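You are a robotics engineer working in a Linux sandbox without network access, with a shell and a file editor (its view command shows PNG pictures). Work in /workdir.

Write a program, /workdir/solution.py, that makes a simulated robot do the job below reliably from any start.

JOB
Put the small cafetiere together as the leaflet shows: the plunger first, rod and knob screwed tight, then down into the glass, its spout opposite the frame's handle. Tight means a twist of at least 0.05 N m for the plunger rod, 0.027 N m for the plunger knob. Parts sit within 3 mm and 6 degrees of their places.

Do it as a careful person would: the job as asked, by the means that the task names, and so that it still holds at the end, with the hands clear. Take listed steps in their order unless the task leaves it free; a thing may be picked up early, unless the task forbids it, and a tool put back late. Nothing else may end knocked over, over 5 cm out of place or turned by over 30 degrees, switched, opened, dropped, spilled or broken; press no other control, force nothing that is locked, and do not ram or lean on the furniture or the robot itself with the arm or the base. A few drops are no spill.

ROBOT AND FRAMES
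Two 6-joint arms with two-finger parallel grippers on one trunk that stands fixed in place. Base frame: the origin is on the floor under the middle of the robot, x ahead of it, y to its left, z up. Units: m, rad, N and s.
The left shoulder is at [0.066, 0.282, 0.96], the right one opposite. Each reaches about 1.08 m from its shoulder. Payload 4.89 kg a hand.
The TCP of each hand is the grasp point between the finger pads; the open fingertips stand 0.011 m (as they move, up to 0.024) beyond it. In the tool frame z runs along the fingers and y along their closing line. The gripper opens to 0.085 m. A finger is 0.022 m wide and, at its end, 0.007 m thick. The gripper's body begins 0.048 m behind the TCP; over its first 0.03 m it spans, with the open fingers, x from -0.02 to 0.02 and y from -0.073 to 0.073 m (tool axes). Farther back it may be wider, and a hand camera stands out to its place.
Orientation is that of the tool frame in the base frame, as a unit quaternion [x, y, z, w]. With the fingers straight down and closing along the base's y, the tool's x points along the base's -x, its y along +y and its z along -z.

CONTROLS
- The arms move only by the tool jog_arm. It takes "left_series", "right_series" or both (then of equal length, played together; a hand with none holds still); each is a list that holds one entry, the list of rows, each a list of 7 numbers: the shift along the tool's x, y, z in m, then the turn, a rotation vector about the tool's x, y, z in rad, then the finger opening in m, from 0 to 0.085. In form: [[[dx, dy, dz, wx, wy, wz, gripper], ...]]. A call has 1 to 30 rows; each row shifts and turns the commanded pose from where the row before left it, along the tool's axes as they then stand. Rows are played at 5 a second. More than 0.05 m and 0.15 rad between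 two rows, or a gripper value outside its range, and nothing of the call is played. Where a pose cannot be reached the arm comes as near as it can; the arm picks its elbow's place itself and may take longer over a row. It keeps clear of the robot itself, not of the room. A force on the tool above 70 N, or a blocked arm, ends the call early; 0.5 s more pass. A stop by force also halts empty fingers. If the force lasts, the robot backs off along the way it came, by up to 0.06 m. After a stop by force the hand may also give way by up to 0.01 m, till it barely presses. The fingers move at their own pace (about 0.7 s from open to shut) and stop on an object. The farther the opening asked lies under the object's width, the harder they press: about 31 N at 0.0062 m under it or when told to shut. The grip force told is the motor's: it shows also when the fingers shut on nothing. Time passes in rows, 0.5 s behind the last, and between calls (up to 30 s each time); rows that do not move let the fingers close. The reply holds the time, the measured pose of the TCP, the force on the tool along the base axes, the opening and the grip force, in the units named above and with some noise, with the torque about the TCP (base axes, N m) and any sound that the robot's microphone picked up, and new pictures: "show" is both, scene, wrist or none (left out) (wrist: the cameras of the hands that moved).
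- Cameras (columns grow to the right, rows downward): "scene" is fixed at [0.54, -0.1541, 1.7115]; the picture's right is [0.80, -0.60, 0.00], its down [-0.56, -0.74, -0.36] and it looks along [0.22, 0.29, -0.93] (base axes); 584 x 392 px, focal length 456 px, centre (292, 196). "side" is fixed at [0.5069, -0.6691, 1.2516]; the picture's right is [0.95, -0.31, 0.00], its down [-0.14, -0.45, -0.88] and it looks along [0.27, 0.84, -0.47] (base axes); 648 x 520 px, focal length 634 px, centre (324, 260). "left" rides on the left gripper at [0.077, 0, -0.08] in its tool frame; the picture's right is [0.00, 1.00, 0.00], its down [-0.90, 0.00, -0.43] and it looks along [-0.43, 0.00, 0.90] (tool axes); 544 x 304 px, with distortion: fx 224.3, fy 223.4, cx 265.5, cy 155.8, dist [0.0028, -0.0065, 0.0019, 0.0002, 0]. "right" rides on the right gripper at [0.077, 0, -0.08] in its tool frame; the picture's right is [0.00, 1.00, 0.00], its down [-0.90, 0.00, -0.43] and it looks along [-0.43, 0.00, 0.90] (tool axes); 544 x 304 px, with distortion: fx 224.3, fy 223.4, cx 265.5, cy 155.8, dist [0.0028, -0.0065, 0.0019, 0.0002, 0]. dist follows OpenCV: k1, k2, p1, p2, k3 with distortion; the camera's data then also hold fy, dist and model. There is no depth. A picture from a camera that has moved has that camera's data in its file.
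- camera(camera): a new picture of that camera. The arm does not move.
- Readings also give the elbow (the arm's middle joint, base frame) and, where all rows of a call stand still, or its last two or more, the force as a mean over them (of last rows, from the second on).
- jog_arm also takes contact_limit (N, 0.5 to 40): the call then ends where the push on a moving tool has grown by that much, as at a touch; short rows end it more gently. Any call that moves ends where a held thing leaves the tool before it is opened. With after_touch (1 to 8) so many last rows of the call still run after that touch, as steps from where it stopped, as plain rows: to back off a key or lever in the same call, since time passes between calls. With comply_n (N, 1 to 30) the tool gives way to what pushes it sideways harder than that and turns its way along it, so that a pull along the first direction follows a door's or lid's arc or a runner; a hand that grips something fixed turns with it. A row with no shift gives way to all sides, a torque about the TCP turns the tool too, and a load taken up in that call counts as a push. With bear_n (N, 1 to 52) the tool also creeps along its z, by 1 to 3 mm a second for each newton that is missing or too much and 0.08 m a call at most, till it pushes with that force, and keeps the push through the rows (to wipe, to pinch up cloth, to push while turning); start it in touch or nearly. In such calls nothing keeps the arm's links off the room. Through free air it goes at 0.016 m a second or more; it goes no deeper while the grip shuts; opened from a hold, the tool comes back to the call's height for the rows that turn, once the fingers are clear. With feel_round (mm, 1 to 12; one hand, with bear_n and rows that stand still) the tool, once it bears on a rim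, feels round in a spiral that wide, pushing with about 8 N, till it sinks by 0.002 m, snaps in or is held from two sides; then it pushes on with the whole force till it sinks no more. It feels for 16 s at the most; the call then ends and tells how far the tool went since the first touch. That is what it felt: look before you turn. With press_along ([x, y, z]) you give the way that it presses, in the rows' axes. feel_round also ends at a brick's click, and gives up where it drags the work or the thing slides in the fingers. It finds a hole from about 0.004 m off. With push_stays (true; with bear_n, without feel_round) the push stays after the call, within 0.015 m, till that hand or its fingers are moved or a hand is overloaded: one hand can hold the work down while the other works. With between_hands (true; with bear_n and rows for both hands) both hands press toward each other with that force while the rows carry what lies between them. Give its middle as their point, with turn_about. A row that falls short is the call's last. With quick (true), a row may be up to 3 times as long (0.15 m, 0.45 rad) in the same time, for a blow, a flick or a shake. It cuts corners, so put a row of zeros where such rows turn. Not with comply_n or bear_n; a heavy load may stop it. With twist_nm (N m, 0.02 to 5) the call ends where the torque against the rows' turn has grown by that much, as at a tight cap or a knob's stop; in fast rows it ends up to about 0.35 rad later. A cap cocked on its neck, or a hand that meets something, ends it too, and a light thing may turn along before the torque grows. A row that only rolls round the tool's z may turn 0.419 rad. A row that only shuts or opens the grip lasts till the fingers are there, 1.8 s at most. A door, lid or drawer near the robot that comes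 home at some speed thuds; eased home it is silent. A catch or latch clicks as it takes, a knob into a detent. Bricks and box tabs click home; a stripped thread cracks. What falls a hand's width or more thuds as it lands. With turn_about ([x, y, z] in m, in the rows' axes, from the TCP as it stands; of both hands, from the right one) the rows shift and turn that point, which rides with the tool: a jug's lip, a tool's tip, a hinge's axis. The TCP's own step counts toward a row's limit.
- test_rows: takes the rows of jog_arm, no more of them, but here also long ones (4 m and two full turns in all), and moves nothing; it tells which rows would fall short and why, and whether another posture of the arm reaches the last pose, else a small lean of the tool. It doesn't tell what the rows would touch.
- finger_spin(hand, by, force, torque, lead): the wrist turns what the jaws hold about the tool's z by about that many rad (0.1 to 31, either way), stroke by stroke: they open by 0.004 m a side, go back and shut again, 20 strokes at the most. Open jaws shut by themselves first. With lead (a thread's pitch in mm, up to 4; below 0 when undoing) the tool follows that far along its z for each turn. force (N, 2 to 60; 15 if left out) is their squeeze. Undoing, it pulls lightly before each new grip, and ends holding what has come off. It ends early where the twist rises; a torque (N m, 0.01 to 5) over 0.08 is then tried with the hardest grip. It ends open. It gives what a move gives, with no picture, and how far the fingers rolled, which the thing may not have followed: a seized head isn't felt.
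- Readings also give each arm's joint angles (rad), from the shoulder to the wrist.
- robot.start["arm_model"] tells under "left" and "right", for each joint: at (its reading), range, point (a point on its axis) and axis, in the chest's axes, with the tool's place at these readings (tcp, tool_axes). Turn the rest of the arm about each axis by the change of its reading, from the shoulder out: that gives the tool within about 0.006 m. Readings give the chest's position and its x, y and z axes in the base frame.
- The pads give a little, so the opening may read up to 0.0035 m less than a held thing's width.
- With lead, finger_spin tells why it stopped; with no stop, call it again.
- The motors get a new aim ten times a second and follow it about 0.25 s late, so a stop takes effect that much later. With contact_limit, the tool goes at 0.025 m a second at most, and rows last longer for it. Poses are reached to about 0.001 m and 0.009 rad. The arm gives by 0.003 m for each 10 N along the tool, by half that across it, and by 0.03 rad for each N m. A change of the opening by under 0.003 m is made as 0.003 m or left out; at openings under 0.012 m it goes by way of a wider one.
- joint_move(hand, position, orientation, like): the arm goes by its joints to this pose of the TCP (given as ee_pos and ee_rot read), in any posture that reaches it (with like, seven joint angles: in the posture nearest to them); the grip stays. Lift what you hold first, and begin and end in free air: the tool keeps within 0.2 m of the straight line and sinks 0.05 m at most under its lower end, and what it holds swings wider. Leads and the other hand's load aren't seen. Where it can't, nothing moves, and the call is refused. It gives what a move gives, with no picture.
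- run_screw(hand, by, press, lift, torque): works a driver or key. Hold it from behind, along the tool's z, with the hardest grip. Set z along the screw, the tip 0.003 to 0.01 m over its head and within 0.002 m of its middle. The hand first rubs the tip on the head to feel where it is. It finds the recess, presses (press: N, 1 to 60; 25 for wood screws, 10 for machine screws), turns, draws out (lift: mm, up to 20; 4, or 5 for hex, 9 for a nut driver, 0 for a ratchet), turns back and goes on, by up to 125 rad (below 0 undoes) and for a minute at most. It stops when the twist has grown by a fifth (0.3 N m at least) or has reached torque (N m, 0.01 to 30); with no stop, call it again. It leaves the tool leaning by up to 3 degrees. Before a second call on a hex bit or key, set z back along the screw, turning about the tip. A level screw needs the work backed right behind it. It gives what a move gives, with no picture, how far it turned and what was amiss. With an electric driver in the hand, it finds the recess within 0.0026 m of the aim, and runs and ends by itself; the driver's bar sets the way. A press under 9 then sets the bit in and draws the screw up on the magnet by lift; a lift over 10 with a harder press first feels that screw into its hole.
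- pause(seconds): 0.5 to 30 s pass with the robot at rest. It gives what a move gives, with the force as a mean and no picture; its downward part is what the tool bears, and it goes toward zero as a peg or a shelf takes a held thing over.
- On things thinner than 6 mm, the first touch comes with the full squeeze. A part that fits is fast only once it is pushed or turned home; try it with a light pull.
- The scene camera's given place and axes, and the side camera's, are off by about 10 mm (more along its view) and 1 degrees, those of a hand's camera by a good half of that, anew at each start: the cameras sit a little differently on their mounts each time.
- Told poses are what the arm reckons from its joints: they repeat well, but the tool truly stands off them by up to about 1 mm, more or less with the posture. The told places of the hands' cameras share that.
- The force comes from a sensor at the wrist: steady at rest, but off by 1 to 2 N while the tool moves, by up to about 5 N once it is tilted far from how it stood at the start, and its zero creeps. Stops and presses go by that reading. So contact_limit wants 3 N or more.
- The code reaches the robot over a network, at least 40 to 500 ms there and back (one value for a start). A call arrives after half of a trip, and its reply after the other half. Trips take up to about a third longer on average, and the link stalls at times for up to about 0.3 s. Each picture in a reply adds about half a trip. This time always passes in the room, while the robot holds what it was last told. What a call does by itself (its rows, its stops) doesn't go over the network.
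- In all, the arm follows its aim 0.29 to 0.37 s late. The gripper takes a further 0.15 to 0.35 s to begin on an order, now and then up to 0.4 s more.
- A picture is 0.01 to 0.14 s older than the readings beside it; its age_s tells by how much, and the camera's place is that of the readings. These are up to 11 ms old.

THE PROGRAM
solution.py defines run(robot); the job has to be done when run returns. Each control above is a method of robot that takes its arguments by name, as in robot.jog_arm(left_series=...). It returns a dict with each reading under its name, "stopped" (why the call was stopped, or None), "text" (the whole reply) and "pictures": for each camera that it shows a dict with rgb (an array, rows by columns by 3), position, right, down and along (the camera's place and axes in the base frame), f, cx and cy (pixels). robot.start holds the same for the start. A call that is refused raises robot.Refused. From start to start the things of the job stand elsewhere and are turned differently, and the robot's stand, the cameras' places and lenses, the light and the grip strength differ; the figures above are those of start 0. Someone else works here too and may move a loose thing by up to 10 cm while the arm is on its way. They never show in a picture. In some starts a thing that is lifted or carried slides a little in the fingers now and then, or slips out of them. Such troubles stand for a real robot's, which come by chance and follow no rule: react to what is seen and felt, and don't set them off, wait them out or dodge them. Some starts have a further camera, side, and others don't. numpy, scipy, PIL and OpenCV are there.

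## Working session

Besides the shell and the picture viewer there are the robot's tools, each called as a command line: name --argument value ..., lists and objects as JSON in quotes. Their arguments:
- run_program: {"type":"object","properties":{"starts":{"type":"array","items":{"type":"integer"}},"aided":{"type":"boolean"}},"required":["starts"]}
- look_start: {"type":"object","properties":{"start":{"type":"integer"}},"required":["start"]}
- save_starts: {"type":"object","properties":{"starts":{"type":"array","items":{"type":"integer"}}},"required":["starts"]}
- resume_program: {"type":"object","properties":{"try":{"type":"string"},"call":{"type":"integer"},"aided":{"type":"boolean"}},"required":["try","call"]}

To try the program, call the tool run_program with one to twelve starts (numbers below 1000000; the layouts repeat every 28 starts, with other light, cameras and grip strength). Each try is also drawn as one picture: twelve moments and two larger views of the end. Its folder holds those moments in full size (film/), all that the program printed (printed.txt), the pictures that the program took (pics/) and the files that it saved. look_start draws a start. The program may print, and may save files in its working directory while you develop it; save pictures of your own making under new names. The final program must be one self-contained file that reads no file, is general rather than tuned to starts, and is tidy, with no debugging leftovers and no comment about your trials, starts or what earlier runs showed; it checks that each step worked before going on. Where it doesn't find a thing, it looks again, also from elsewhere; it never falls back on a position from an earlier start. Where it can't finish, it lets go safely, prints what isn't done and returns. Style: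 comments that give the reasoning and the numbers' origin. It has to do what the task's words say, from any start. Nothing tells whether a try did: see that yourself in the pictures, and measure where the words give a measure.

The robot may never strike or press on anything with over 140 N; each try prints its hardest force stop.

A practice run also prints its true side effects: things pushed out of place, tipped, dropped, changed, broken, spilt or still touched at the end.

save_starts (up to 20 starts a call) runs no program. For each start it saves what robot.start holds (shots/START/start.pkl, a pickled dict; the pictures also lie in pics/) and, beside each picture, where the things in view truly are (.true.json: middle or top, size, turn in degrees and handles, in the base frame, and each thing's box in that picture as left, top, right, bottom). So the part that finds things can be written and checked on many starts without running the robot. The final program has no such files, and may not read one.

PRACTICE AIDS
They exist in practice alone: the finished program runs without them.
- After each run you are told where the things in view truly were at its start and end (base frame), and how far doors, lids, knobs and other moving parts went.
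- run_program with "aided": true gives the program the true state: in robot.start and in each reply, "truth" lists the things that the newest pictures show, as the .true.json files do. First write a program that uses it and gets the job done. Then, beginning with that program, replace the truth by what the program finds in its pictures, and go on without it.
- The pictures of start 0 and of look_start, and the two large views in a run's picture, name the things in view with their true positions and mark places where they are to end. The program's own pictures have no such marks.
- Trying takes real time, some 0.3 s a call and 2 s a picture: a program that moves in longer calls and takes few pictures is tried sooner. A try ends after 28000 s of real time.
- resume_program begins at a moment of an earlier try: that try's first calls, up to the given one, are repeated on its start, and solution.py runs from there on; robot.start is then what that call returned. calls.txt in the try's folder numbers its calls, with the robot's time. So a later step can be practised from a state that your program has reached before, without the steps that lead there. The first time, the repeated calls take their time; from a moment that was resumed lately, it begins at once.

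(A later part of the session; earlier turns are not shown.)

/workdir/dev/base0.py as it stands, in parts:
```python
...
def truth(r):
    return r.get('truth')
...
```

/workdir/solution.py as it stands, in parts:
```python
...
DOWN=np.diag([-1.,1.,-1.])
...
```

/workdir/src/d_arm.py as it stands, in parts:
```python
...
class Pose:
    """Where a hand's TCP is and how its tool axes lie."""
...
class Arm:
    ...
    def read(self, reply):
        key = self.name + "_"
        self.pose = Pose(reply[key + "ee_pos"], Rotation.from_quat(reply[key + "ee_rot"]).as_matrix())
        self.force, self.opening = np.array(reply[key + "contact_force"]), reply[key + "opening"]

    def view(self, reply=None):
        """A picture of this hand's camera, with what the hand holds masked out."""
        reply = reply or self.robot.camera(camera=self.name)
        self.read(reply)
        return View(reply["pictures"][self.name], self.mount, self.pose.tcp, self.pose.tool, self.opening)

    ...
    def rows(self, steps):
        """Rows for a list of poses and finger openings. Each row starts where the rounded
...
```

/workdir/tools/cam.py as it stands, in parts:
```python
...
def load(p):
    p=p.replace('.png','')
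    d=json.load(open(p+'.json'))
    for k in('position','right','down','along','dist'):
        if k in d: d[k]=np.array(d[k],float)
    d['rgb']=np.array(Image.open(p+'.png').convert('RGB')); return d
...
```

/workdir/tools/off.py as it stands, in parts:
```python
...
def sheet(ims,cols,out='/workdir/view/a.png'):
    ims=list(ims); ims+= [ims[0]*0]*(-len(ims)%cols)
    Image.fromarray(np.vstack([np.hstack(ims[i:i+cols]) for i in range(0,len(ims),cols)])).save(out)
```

View /workdir/start0/pics/000_side.png

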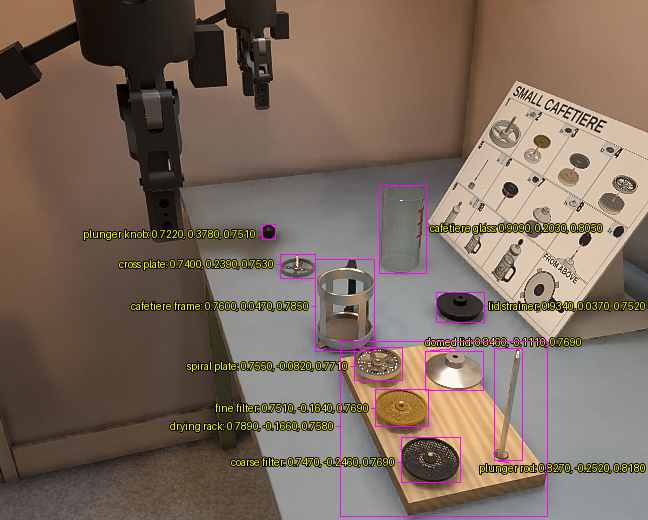

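```bash
cd /workdir && python - <<'E'
exec(open('tools/off.py').read())
import json
for s in range(28):
    T={}
    for f in glob.glob(f'shots/{s}/pics/*.true.json'):
        j=json.load(open(f)); L=j if isinstance(j,list) else j.get('things',j)
        for t in L: T[t['name']]=t
    if s==0: print(T['cafetiere glass'], list(T))
    print(s,' '.join(f"{n.split()[0][:2]+n.split()[1][:2]}({T[n]['centre'][0]:.2f},{T[n]['centre'][1]:.2f}{',%d'%T[n]['yaw'] if n in(GLASS,FRAME,'drying rack') else ''}{',T%d'%T[n]['tilt'] if T[n].get('tilt',0)>3 else ''})" for n in (CROSS,STRAINER,DOME,KNOB,GLASS,FRAME,ROD,'drying rack') if n in T))
D=[pickle.load(open(f,'rb')) for f in sorted(glob.glob(f'runs/009_start5/v*.pkl'))]
sheet([d['pictures'][h]['rgb'] for d in D[:5] for h in('left','right')],2)
E
```

```text
{'name': 'cafetiere glass', 'centre': [0.909, 0.203, 0.805], 'size': [0.068, 0.068, 0.13], 'yaw': 132.0, 'tilt': 0, 'foot_top_z': [0.74, 0.87], 'box': [166, 197, 227, 284]} ['cafetiere frame', 'cafetiere glass', 'cross plate', 'fine filter', 'coarse filter', 'spiral plate', 'lid strainer', 'domed lid', 'plunger rod', 'plunger knob', 'drying rack', 'ring burr']
0 crpl(0.74,0.24) list(0.93,0.04) doli(0.85,-0.11) plkn(0.72,0.38) cagl(0.91,0.20,132) cafr(0.76,0.05,63) plro(0.83,-0.25) drra(0.79,-0.17,-93)
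1 crpl(1.00,-0.00) list(0.89,-0.11) doli(1.02,-0.26) plkn(0.85,0.04) cagl(0.85,0.15,9) cafr(0.80,0.27,-151) plro(0.84,-0.23)
2 crpl(0.65,-0.12) list(0.93,-0.03) doli(0.92,-0.14) plkn(0.71,0.14) cagl(0.88,0.38,-48) cafr(0.87,0.23,-47) plro(0.81,-0.20) drra(0.77,-0.12,-88)
3 crpl(0.84,0.15) list(0.65,-0.13) doli(0.91,-0.13) plkn(0.85,0.36) cagl(0.83,0.27,155) cafr(0.70,0.28,83) plro(0.82,-0.16) drra(0.78,-0.07,-90)
4 crpl(0.67,0.30) list(0.69,-0.14) doli(0.98,-0.15) plkn(0.93,0.17) cagl(0.72,0.10,106) cafr(0.82,0.26,-3) plro(0.87,-0.22)
5 crpl(0.91,0.17) list(0.97,0.01) doli(0.86,-0.17,T15) plkn(0.81,0.14) cagl(0.89,0.44,-6) cafr(0.75,0.28,-166) plro(0.79,-0.18) drra(0.78,-0.08,-106)
6 crpl(0.67,0.16) list(0.91,0.15) doli(0.80,-0.20) plkn(0.65,0.33) cagl(0.68,0.50,178) cafr(0.81,0.48,92) plro(0.82,-0.11) drra(0.78,-0.03,-90)
7 crpl(0.69,0.10) list(0.63,-0.01) doli(0.65,-0.19) plkn(0.69,0.26) cagl(0.79,0.41,44) cafr(0.83,0.21,-69) plro(0.82,-0.22)
8 crpl(0.74,0.36) list(0.63,0.15) doli(0.93,0.07) plkn(0.66,0.02) cagl(0.90,0.32,-23) cafr(0.78,0.14,-32) plro(0.82,-0.21) drra(0.78,-0.13,-91)
9 crpl(0.77,0.14) list(0.97,-0.17) doli(0.95,-0.36) plkn(0.73,0.22) cagl(0.75,0.37,65) cafr(0.86,0.32,81) plro(0.87,-0.31) drra(0.83,-0.23,-88)
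10 crpl(0.91,0.23) list(0.98,0.11) doli(0.80,-0.31) plkn(0.90,0.33) cagl(0.85,0.49,-19) cafr(0.72,0.18,84) plro(0.83,-0.21) drra(0.80,-0.12,-96)
11 crpl(0.93,-0.02) list(0.92,0.10) doli(0.66,-0.03) plkn(0.62,0.22) cagl(0.75,0.08,-149) cafr(0.82,0.26,-176) plro(0.83,-0.23) drra(0.79,-0.14,-90)
12 crpl(0.74,0.18) list(0.68,-0.15) doli(0.97,-0.02) plkn(0.73,-0.01) cagl(0.74,0.31,70) cafr(0.91,0.14,-5) plro(0.95,-0.29) drra(0.91,-0.21,-91)
13 crpl(0.89,0.18) list(0.92,0.28) doli(1.01,0.09) plkn(0.77,0.44) cagl(0.80,0.17,-7) cafr(0.94,0.49,-153) plro(0.92,-0.11)
14 crpl(0.84,0.44) list(0.74,-0.19) doli(0.69,0.16) plkn(0.67,0.34) cagl(0.74,0.41,11) cafr(0.87,0.28,139) plro(0.91,-0.04)
15 crpl(0.77,0.13) list(0.97,0.00) doli(0.69,-0.06) plkn(0.80,0.28) cagl(0.68,0.33,28) cafr(0.94,0.19,-26) plro(0.87,-0.21)
16 crpl(0.72,0.15) list(0.73,0.02) doli(0.93,-0.06) plkn(0.63,-0.08) cagl(0.81,0.30,-54) cafr(0.87,0.11,-54) plro(0.83,-0.30) drra(0.77,-0.22,-80)
17 crpl(0.97,-0.17) list(0.80,-0.11) doli(0.72,-0.34) plkn(0.72,0.09) cagl(0.80,0.25,-18) cafr(0.90,0.09,-113) plro(0.75,-0.24) drra(0.74,-0.14,-109)
18 crpl(0.88,-0.12) list(0.63,0.25) doli(0.68,0.12) plkn(0.93,0.21) cagl(0.66,0.44,-156) cafr(0.82,0.17,174) plro(0.76,-0.17) drra(0.73,-0.08,-100)
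19 crpl(0.70,-0.22) list(0.97,-0.07) doli(0.70,-0.10) plkn(0.70,-0.01) cagl(0.85,0.28,133) cafr(0.89,0.07,179) plro(0.87,-0.31) drra(0.83,-0.23,-90)
20 crpl(0.76,0.05) list(0.63,0.12) doli(0.92,-0.12,T21) plkn(0.77,0.22) cagl(0.71,0.31,24) cafr(0.89,0.10,141) plro(0.80,-0.28) drra(0.79,-0.19,-112)
21 crpl(0.69,0.20) list(0.83,-0.11,T6) doli(0.93,-0.20) plkn(0.74,-0.03) cagl(0.94,0.26,-110) cafr(0.75,0.05,-10) plro(0.79,-0.34) drra(0.74,-0.26,-87)
22 crpl(0.89,0.07) list(0.90,-0.25) doli(0.66,-0.13) plkn(0.80,0.36) cagl(0.68,0.18,-7) cafr(0.91,0.24,57) plro(0.82,-0.21) drra(0.78,-0.12,-90)
23 crpl(0.65,-0.14) list(0.71,0.19) doli(0.63,0.05) plkn(0.74,0.34) cagl(0.94,0.27,139) cafr(0.87,0.13,-114) plro(0.83,-0.25) drra(0.78,-0.17,-89)
24 crpl(0.90,0.27) list(0.91,0.16) doli(0.73,-0.17) plkn(0.76,0.23) cagl(0.96,-0.02,-174) cafr(0.75,0.01,-101) plro(0.94,-0.30)
25 crpl(0.77,0.28) list(0.76,0.10) doli(0.68,-0.10) plkn(0.83,0.19) cagl(0.85,0.41,127) cafr(0.93,0.17,-70) plro(0.89,-0.21) drra(0.88,-0.11,-112)
26 crpl(0.93,-0.10) list(0.69,0.29) doli(0.90,0.10) plkn(0.76,0.11) cagl(0.81,0.42,-140) cafr(0.94,0.23,84) plro(0.80,-0.16) drra(0.75,-0.08,-88)
27 crpl(0.85,0.07) list(0.87,0.17) doli(0.85,-0.26) plkn(0.82,0.42) cagl(0.63,0.32,169) cafr(0.71,0.15,-179) plro(0.79,-0.23) drra(0.76,-0.14,-100)
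```

View /workdir/view/a.png

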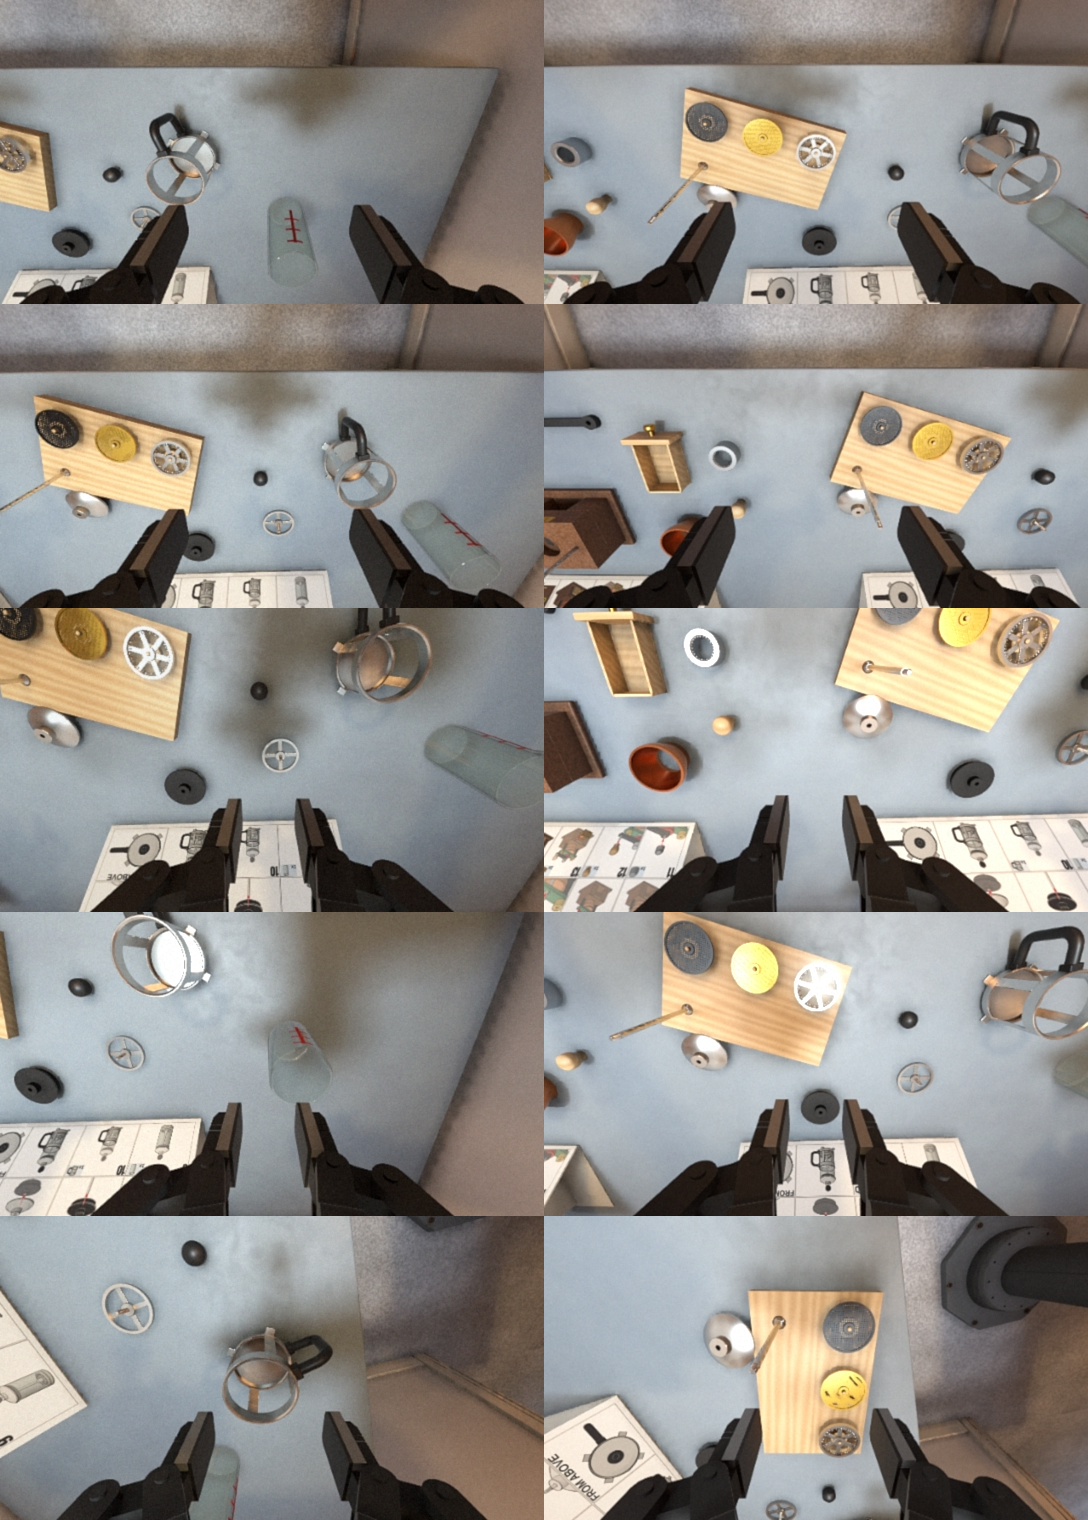

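```bash
cd /workdir && df -h . | tail -1 && cat dev/e8.py dev/e9.py && cat > dev/log.py <<'E'

# ---- development only: log every call, keep every reply with pictures
import pickle, time, sys, traceback
class Spy:
    def __init__(s, robot):
        s.r = robot; s.start = robot.start; s.Refused = robot.Refused; s.n = 0; s.f = open('log.txt', 'w'); s.t = 0; s.T0 = time.time(); s.truth = {}
        s.keep(robot.start)
    def keep(s, r):
        s.t = r.get('time', s.t)
        for t in r.get('truth') or []: s.truth[t['name']] = t
        if r.get('pictures'):
            d = dict(r); d['pictures'] = {k: v for k, v in r['pictures'].items() if k in ('left', 'right')}
            pickle.dump(d, open(f'v{s.n:03d}.pkl', 'wb'))
    def note(s, *a):
        print(f'[{s.n} t{s.t:.0f} w{time.time()-s.T0:.0f}]', *a, file=s.f, flush=True)
    def __getattr__(s, name):
        def call(**k):
            s.n += 1
            r = getattr(s.r, name)(**k); s.keep(r)
            hs = [h for h in ('left', 'right') if h + '_series' in k or k.get('camera') == h]
            opts = {a: b for a, b in k.items() if 'series' not in a}
            s.note('   ', name, opts, *[f"{h[0]} n{len(k.get(h+'_series',[[]])[0])} p{r[h+'_ee_pos']} F{r[h+'_contact_force']} Tz{r[h+'_wrist_torque'][2]} op{r[h+'_opening']} q7 {r[h+'_joint angles'][6]}" for h in hs], (r.get('stopped') or '')[:90], {a: b for a, b in r.items() if 'sound' in a} or '')
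            return r
        return call
E
cat > dev/s1.py <<'E'

def together(arms, goals, gap):
    lines = [arm.line(arm.told, goal) for arm, goal in zip(arms, goals)]
    n = max(5, *map(len, lines)) + 1
    series = {}
    for arm, line in zip(arms, lines):
        arm.gap = gap
        series[arm.name + "_series"] = [arm.rows(line + line[-1:] * (n - len(line)))]
    reply = arms[0].robot.jog_arm(**series)
    for arm in arms: arm.read(reply)
def run(robot):
    robot = Spy(robot)
    arms = [Arm(robot, 'left'), Arm(robot, 'right')]
    for l, r, gap in (((.70,.38),(.70,-.02),.085), ((.70,.15),(.70,-.25),.06), ((.85,.15),(.85,-.25),.02), ((.85,.38),(.81,-.02),.04)):
        together(arms, [Pose([*p, 1.0], DOWN) for p in (l, r)], gap)
        for arm in arms: arm.view()
    print('ok')
E
cat src/a_*.py src/b_*.py src/d_*.py dev/log.py dev/s1.py > solution.py; python -c "import solution"
```

```text
/dev/vda        252G  1.6G   80G   2% /
def run(robot):
    b=Bot(robot); h='right'; b.op[h]=0.0; b.pic('side')
    def rel():
        y=[b.T(n)['yaw'] for n in('cross plate','plunger rod')]
        return f"plate {y[0]:.0f} {b.T('cross plate')['centre'][:2]} rod-plate {(y[1]-y[0])%360:.0f} rodz {b.T('plunger rod')['centre'][2]}"
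    def rep(tag): r=b.last; print(tag,'z',r[h+'_ee_pos'][2],'q7',r[h+'_joint angles'][6],'F',r[h+'_contact_force'],'T',r[h+'_wrist_torque'][2],'op',r[h+'_opening'],'STOP' if r['stopped'] else '',rel())
    def back(wide,to=-2.9):
        a=b.st[h+'_joint angles'][6]-to; n=int(np.ceil(abs(a)/0.41)); d=b.cmd[h][0][2]-b.pose(h)[0][2]
        b.play(h,[[0,0,d,0,0,0,0],[0,0,0,0,0,0,wide]]+[[0,0,0,0,0,-a/n,wide]]*n+[[0,0,0,0,0,0,0]])
    for k in range(9):
        a=2.9-b.st[h+'_joint angles'][6]; n=int(np.ceil(a/0.41))
        r=b.play(h,[[0,0,0.004,0,0,0,0]]+[[0,0,0.0001,0,0,a/n,0]]*n,twist_nm=0.035); rep('fwd'); back(0.013)
        if r['stopped'] and k>4: break
    def go(rows,**k):
        r=b.upd(robot.jog_arm(right_series=[rows],**k)); b.cmd[h]=b.pose(h); return r
    go([[0]*7]*6,bear_n=10); rep('push')
    go([[0,0,0,0,0,-0.1,0]]*10,bear_n=10); rep('undo')
    for lim in(.02,.03,.04,.05,.06):
        go([[0]*7]*6+[[0,0,0,0,0,0.06,0]]*22,bear_n=10,twist_nm=lim); rep(f'lim {lim}')
    go([[0]*7]*6+[[0,0,0,0,0,0.4,0]]*4,bear_n=10); rep('fast')
    go([[0,0,0,0,0,0,0.03]]); b.op[h]=0.03; back(0.03,0.9); go([[0,0,0,0,0,0,0.03]]); b.op[h]=0.03
    c=np.array([*b.T('plunger rod')['centre'][:2],0.7605]); yaw=0.35; p=0.7; R=tool(yaw,p)
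    corner=np.array([0.011,0,tip(.012)])
    b.path(h,(b.cmd[h][0]+[0,0,0.06],),(c+[0,0,0.16]-R@corner,R),(c+[0,0,0.03]-R@corner,R)); b.pic(h)
    b.path(h,(c-Rz(yaw)@[0.002,0,0]-R@corner,R,0.01),0.0); rep('socket'); b.pic(h); b.pic('side')
    ax=[float(x) for x in R.T@[0,0,-1.]]; about=[float(x) for x in R.T@(c-b.cmd[h][0])]
    row=lambda a:[0,0,0,*[a*x for x in ax],0]
    go([row(0)]*8,bear_n=18,press_along=ax); rep('push')
    go([row(-0.06)]*8,bear_n=18,press_along=ax,turn_about=about); rep('undo')
    for lim in(.03,.05,.07,.09,.11):
        go([row(0)]*8,bear_n=18,press_along=ax,push_stays=True); t0=b.last[h+'_wrist_torque'][2]
        go([row(0.04)]*10,bear_n=18,press_along=ax,turn_about=about,twist_nm=lim); rep(f'lim {lim} from {t0}')
    b.pic('side')
def run(robot):
    b=Bot(robot); h='right'; b.op[h]=0.0; b.pic('side')
    def rel():
        y=[b.T(n)['yaw'] for n in('cross plate','plunger rod')]
        return f"plate {y[0]:.0f} {b.T('cross plate')['centre'][:2]} r-p {(y[1]-y[0])%360:.0f}"
    def rep(tag):
        r=b.st; R=b.pose(h)[1]; print(tag,'z',r[h+'_ee_pos'][2],'yaw',round(np.degrees(np.arctan2(-R[0,1],R[1,1]))),'F',r[h+'_contact_force'],'T',r[h+'_wrist_torque'][2],'g',r[h+'_grasp_force'],'STOP' if r['stopped'] else '',rel())
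    def back(wide,to=-2.9,shut=0):
        a=b.st[h+'_joint angles'][6]-to; n=int(np.ceil(abs(a)/0.41)); d=b.cmd[h][0][2]-b.pose(h)[0][2]
        b.play(h,[[0,0,d,0,0,0,b.op[h]],[0,0,0,0,0,0,wide]]+[[0,0,0,0,0,-a/n,wide]]*n+[[0,0,0,0,0,0,shut]])
    rep('0')
    for push in(0.004,0.006):
        back(0.013,-1.0); b.play(h,[[0,0,push,0,0,0,0],[0]*7]); rep('push')
        r=b.upd(robot.finger_spin(hand=h,by=1.0,force=60,torque=0.15)); rep('spin'); print('   ',r['stopped'],[l for l in r['text'].split('\n') if ':' not in l or not l.startswith(('left','right','chest','time'))])
        b.cmd[h]=b.pose(h); b.op[h]=0.014
    back(0.03,0.9,0.03)
    c=np.array([*b.T('plunger rod')['centre'][:2],0.763]); yaw=0.9; p=0.7; R=tool(yaw,p)
    corner=np.array([0.011,0,tip(.012)])
    b.path(h,(b.cmd[h][0]+[0,0,0.06],),(c+[0,0,0.16]-R@corner,R),(c+[0,0,0.03]-R@corner,R))
    b.path(h,(c-Rz(yaw)@[0.003,0,0]-R@corner,R,0.01),0.0); rep('socket'); b.pic(h); b.pic('side')
    for k in range(4):
        f=b.st[h+'_contact_force'][2]
        if f>7.5: break
        b.path(h,(b.cmd[h][0]-[0,0,(8.5-f)/4000],),'still'); rep('push')
    for d in(-.15,)*4+(.15,)*4+(-.3,)*2:
        P,Rc=b.cmd[h]; b.path(h,(c+Rz(d/2)@(P-c),Rz(d/2)@Rc),(c+Rz(d)@(P-c),Rz(d)@Rc)); rep(f'{d}')
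    b.pic('side')
```

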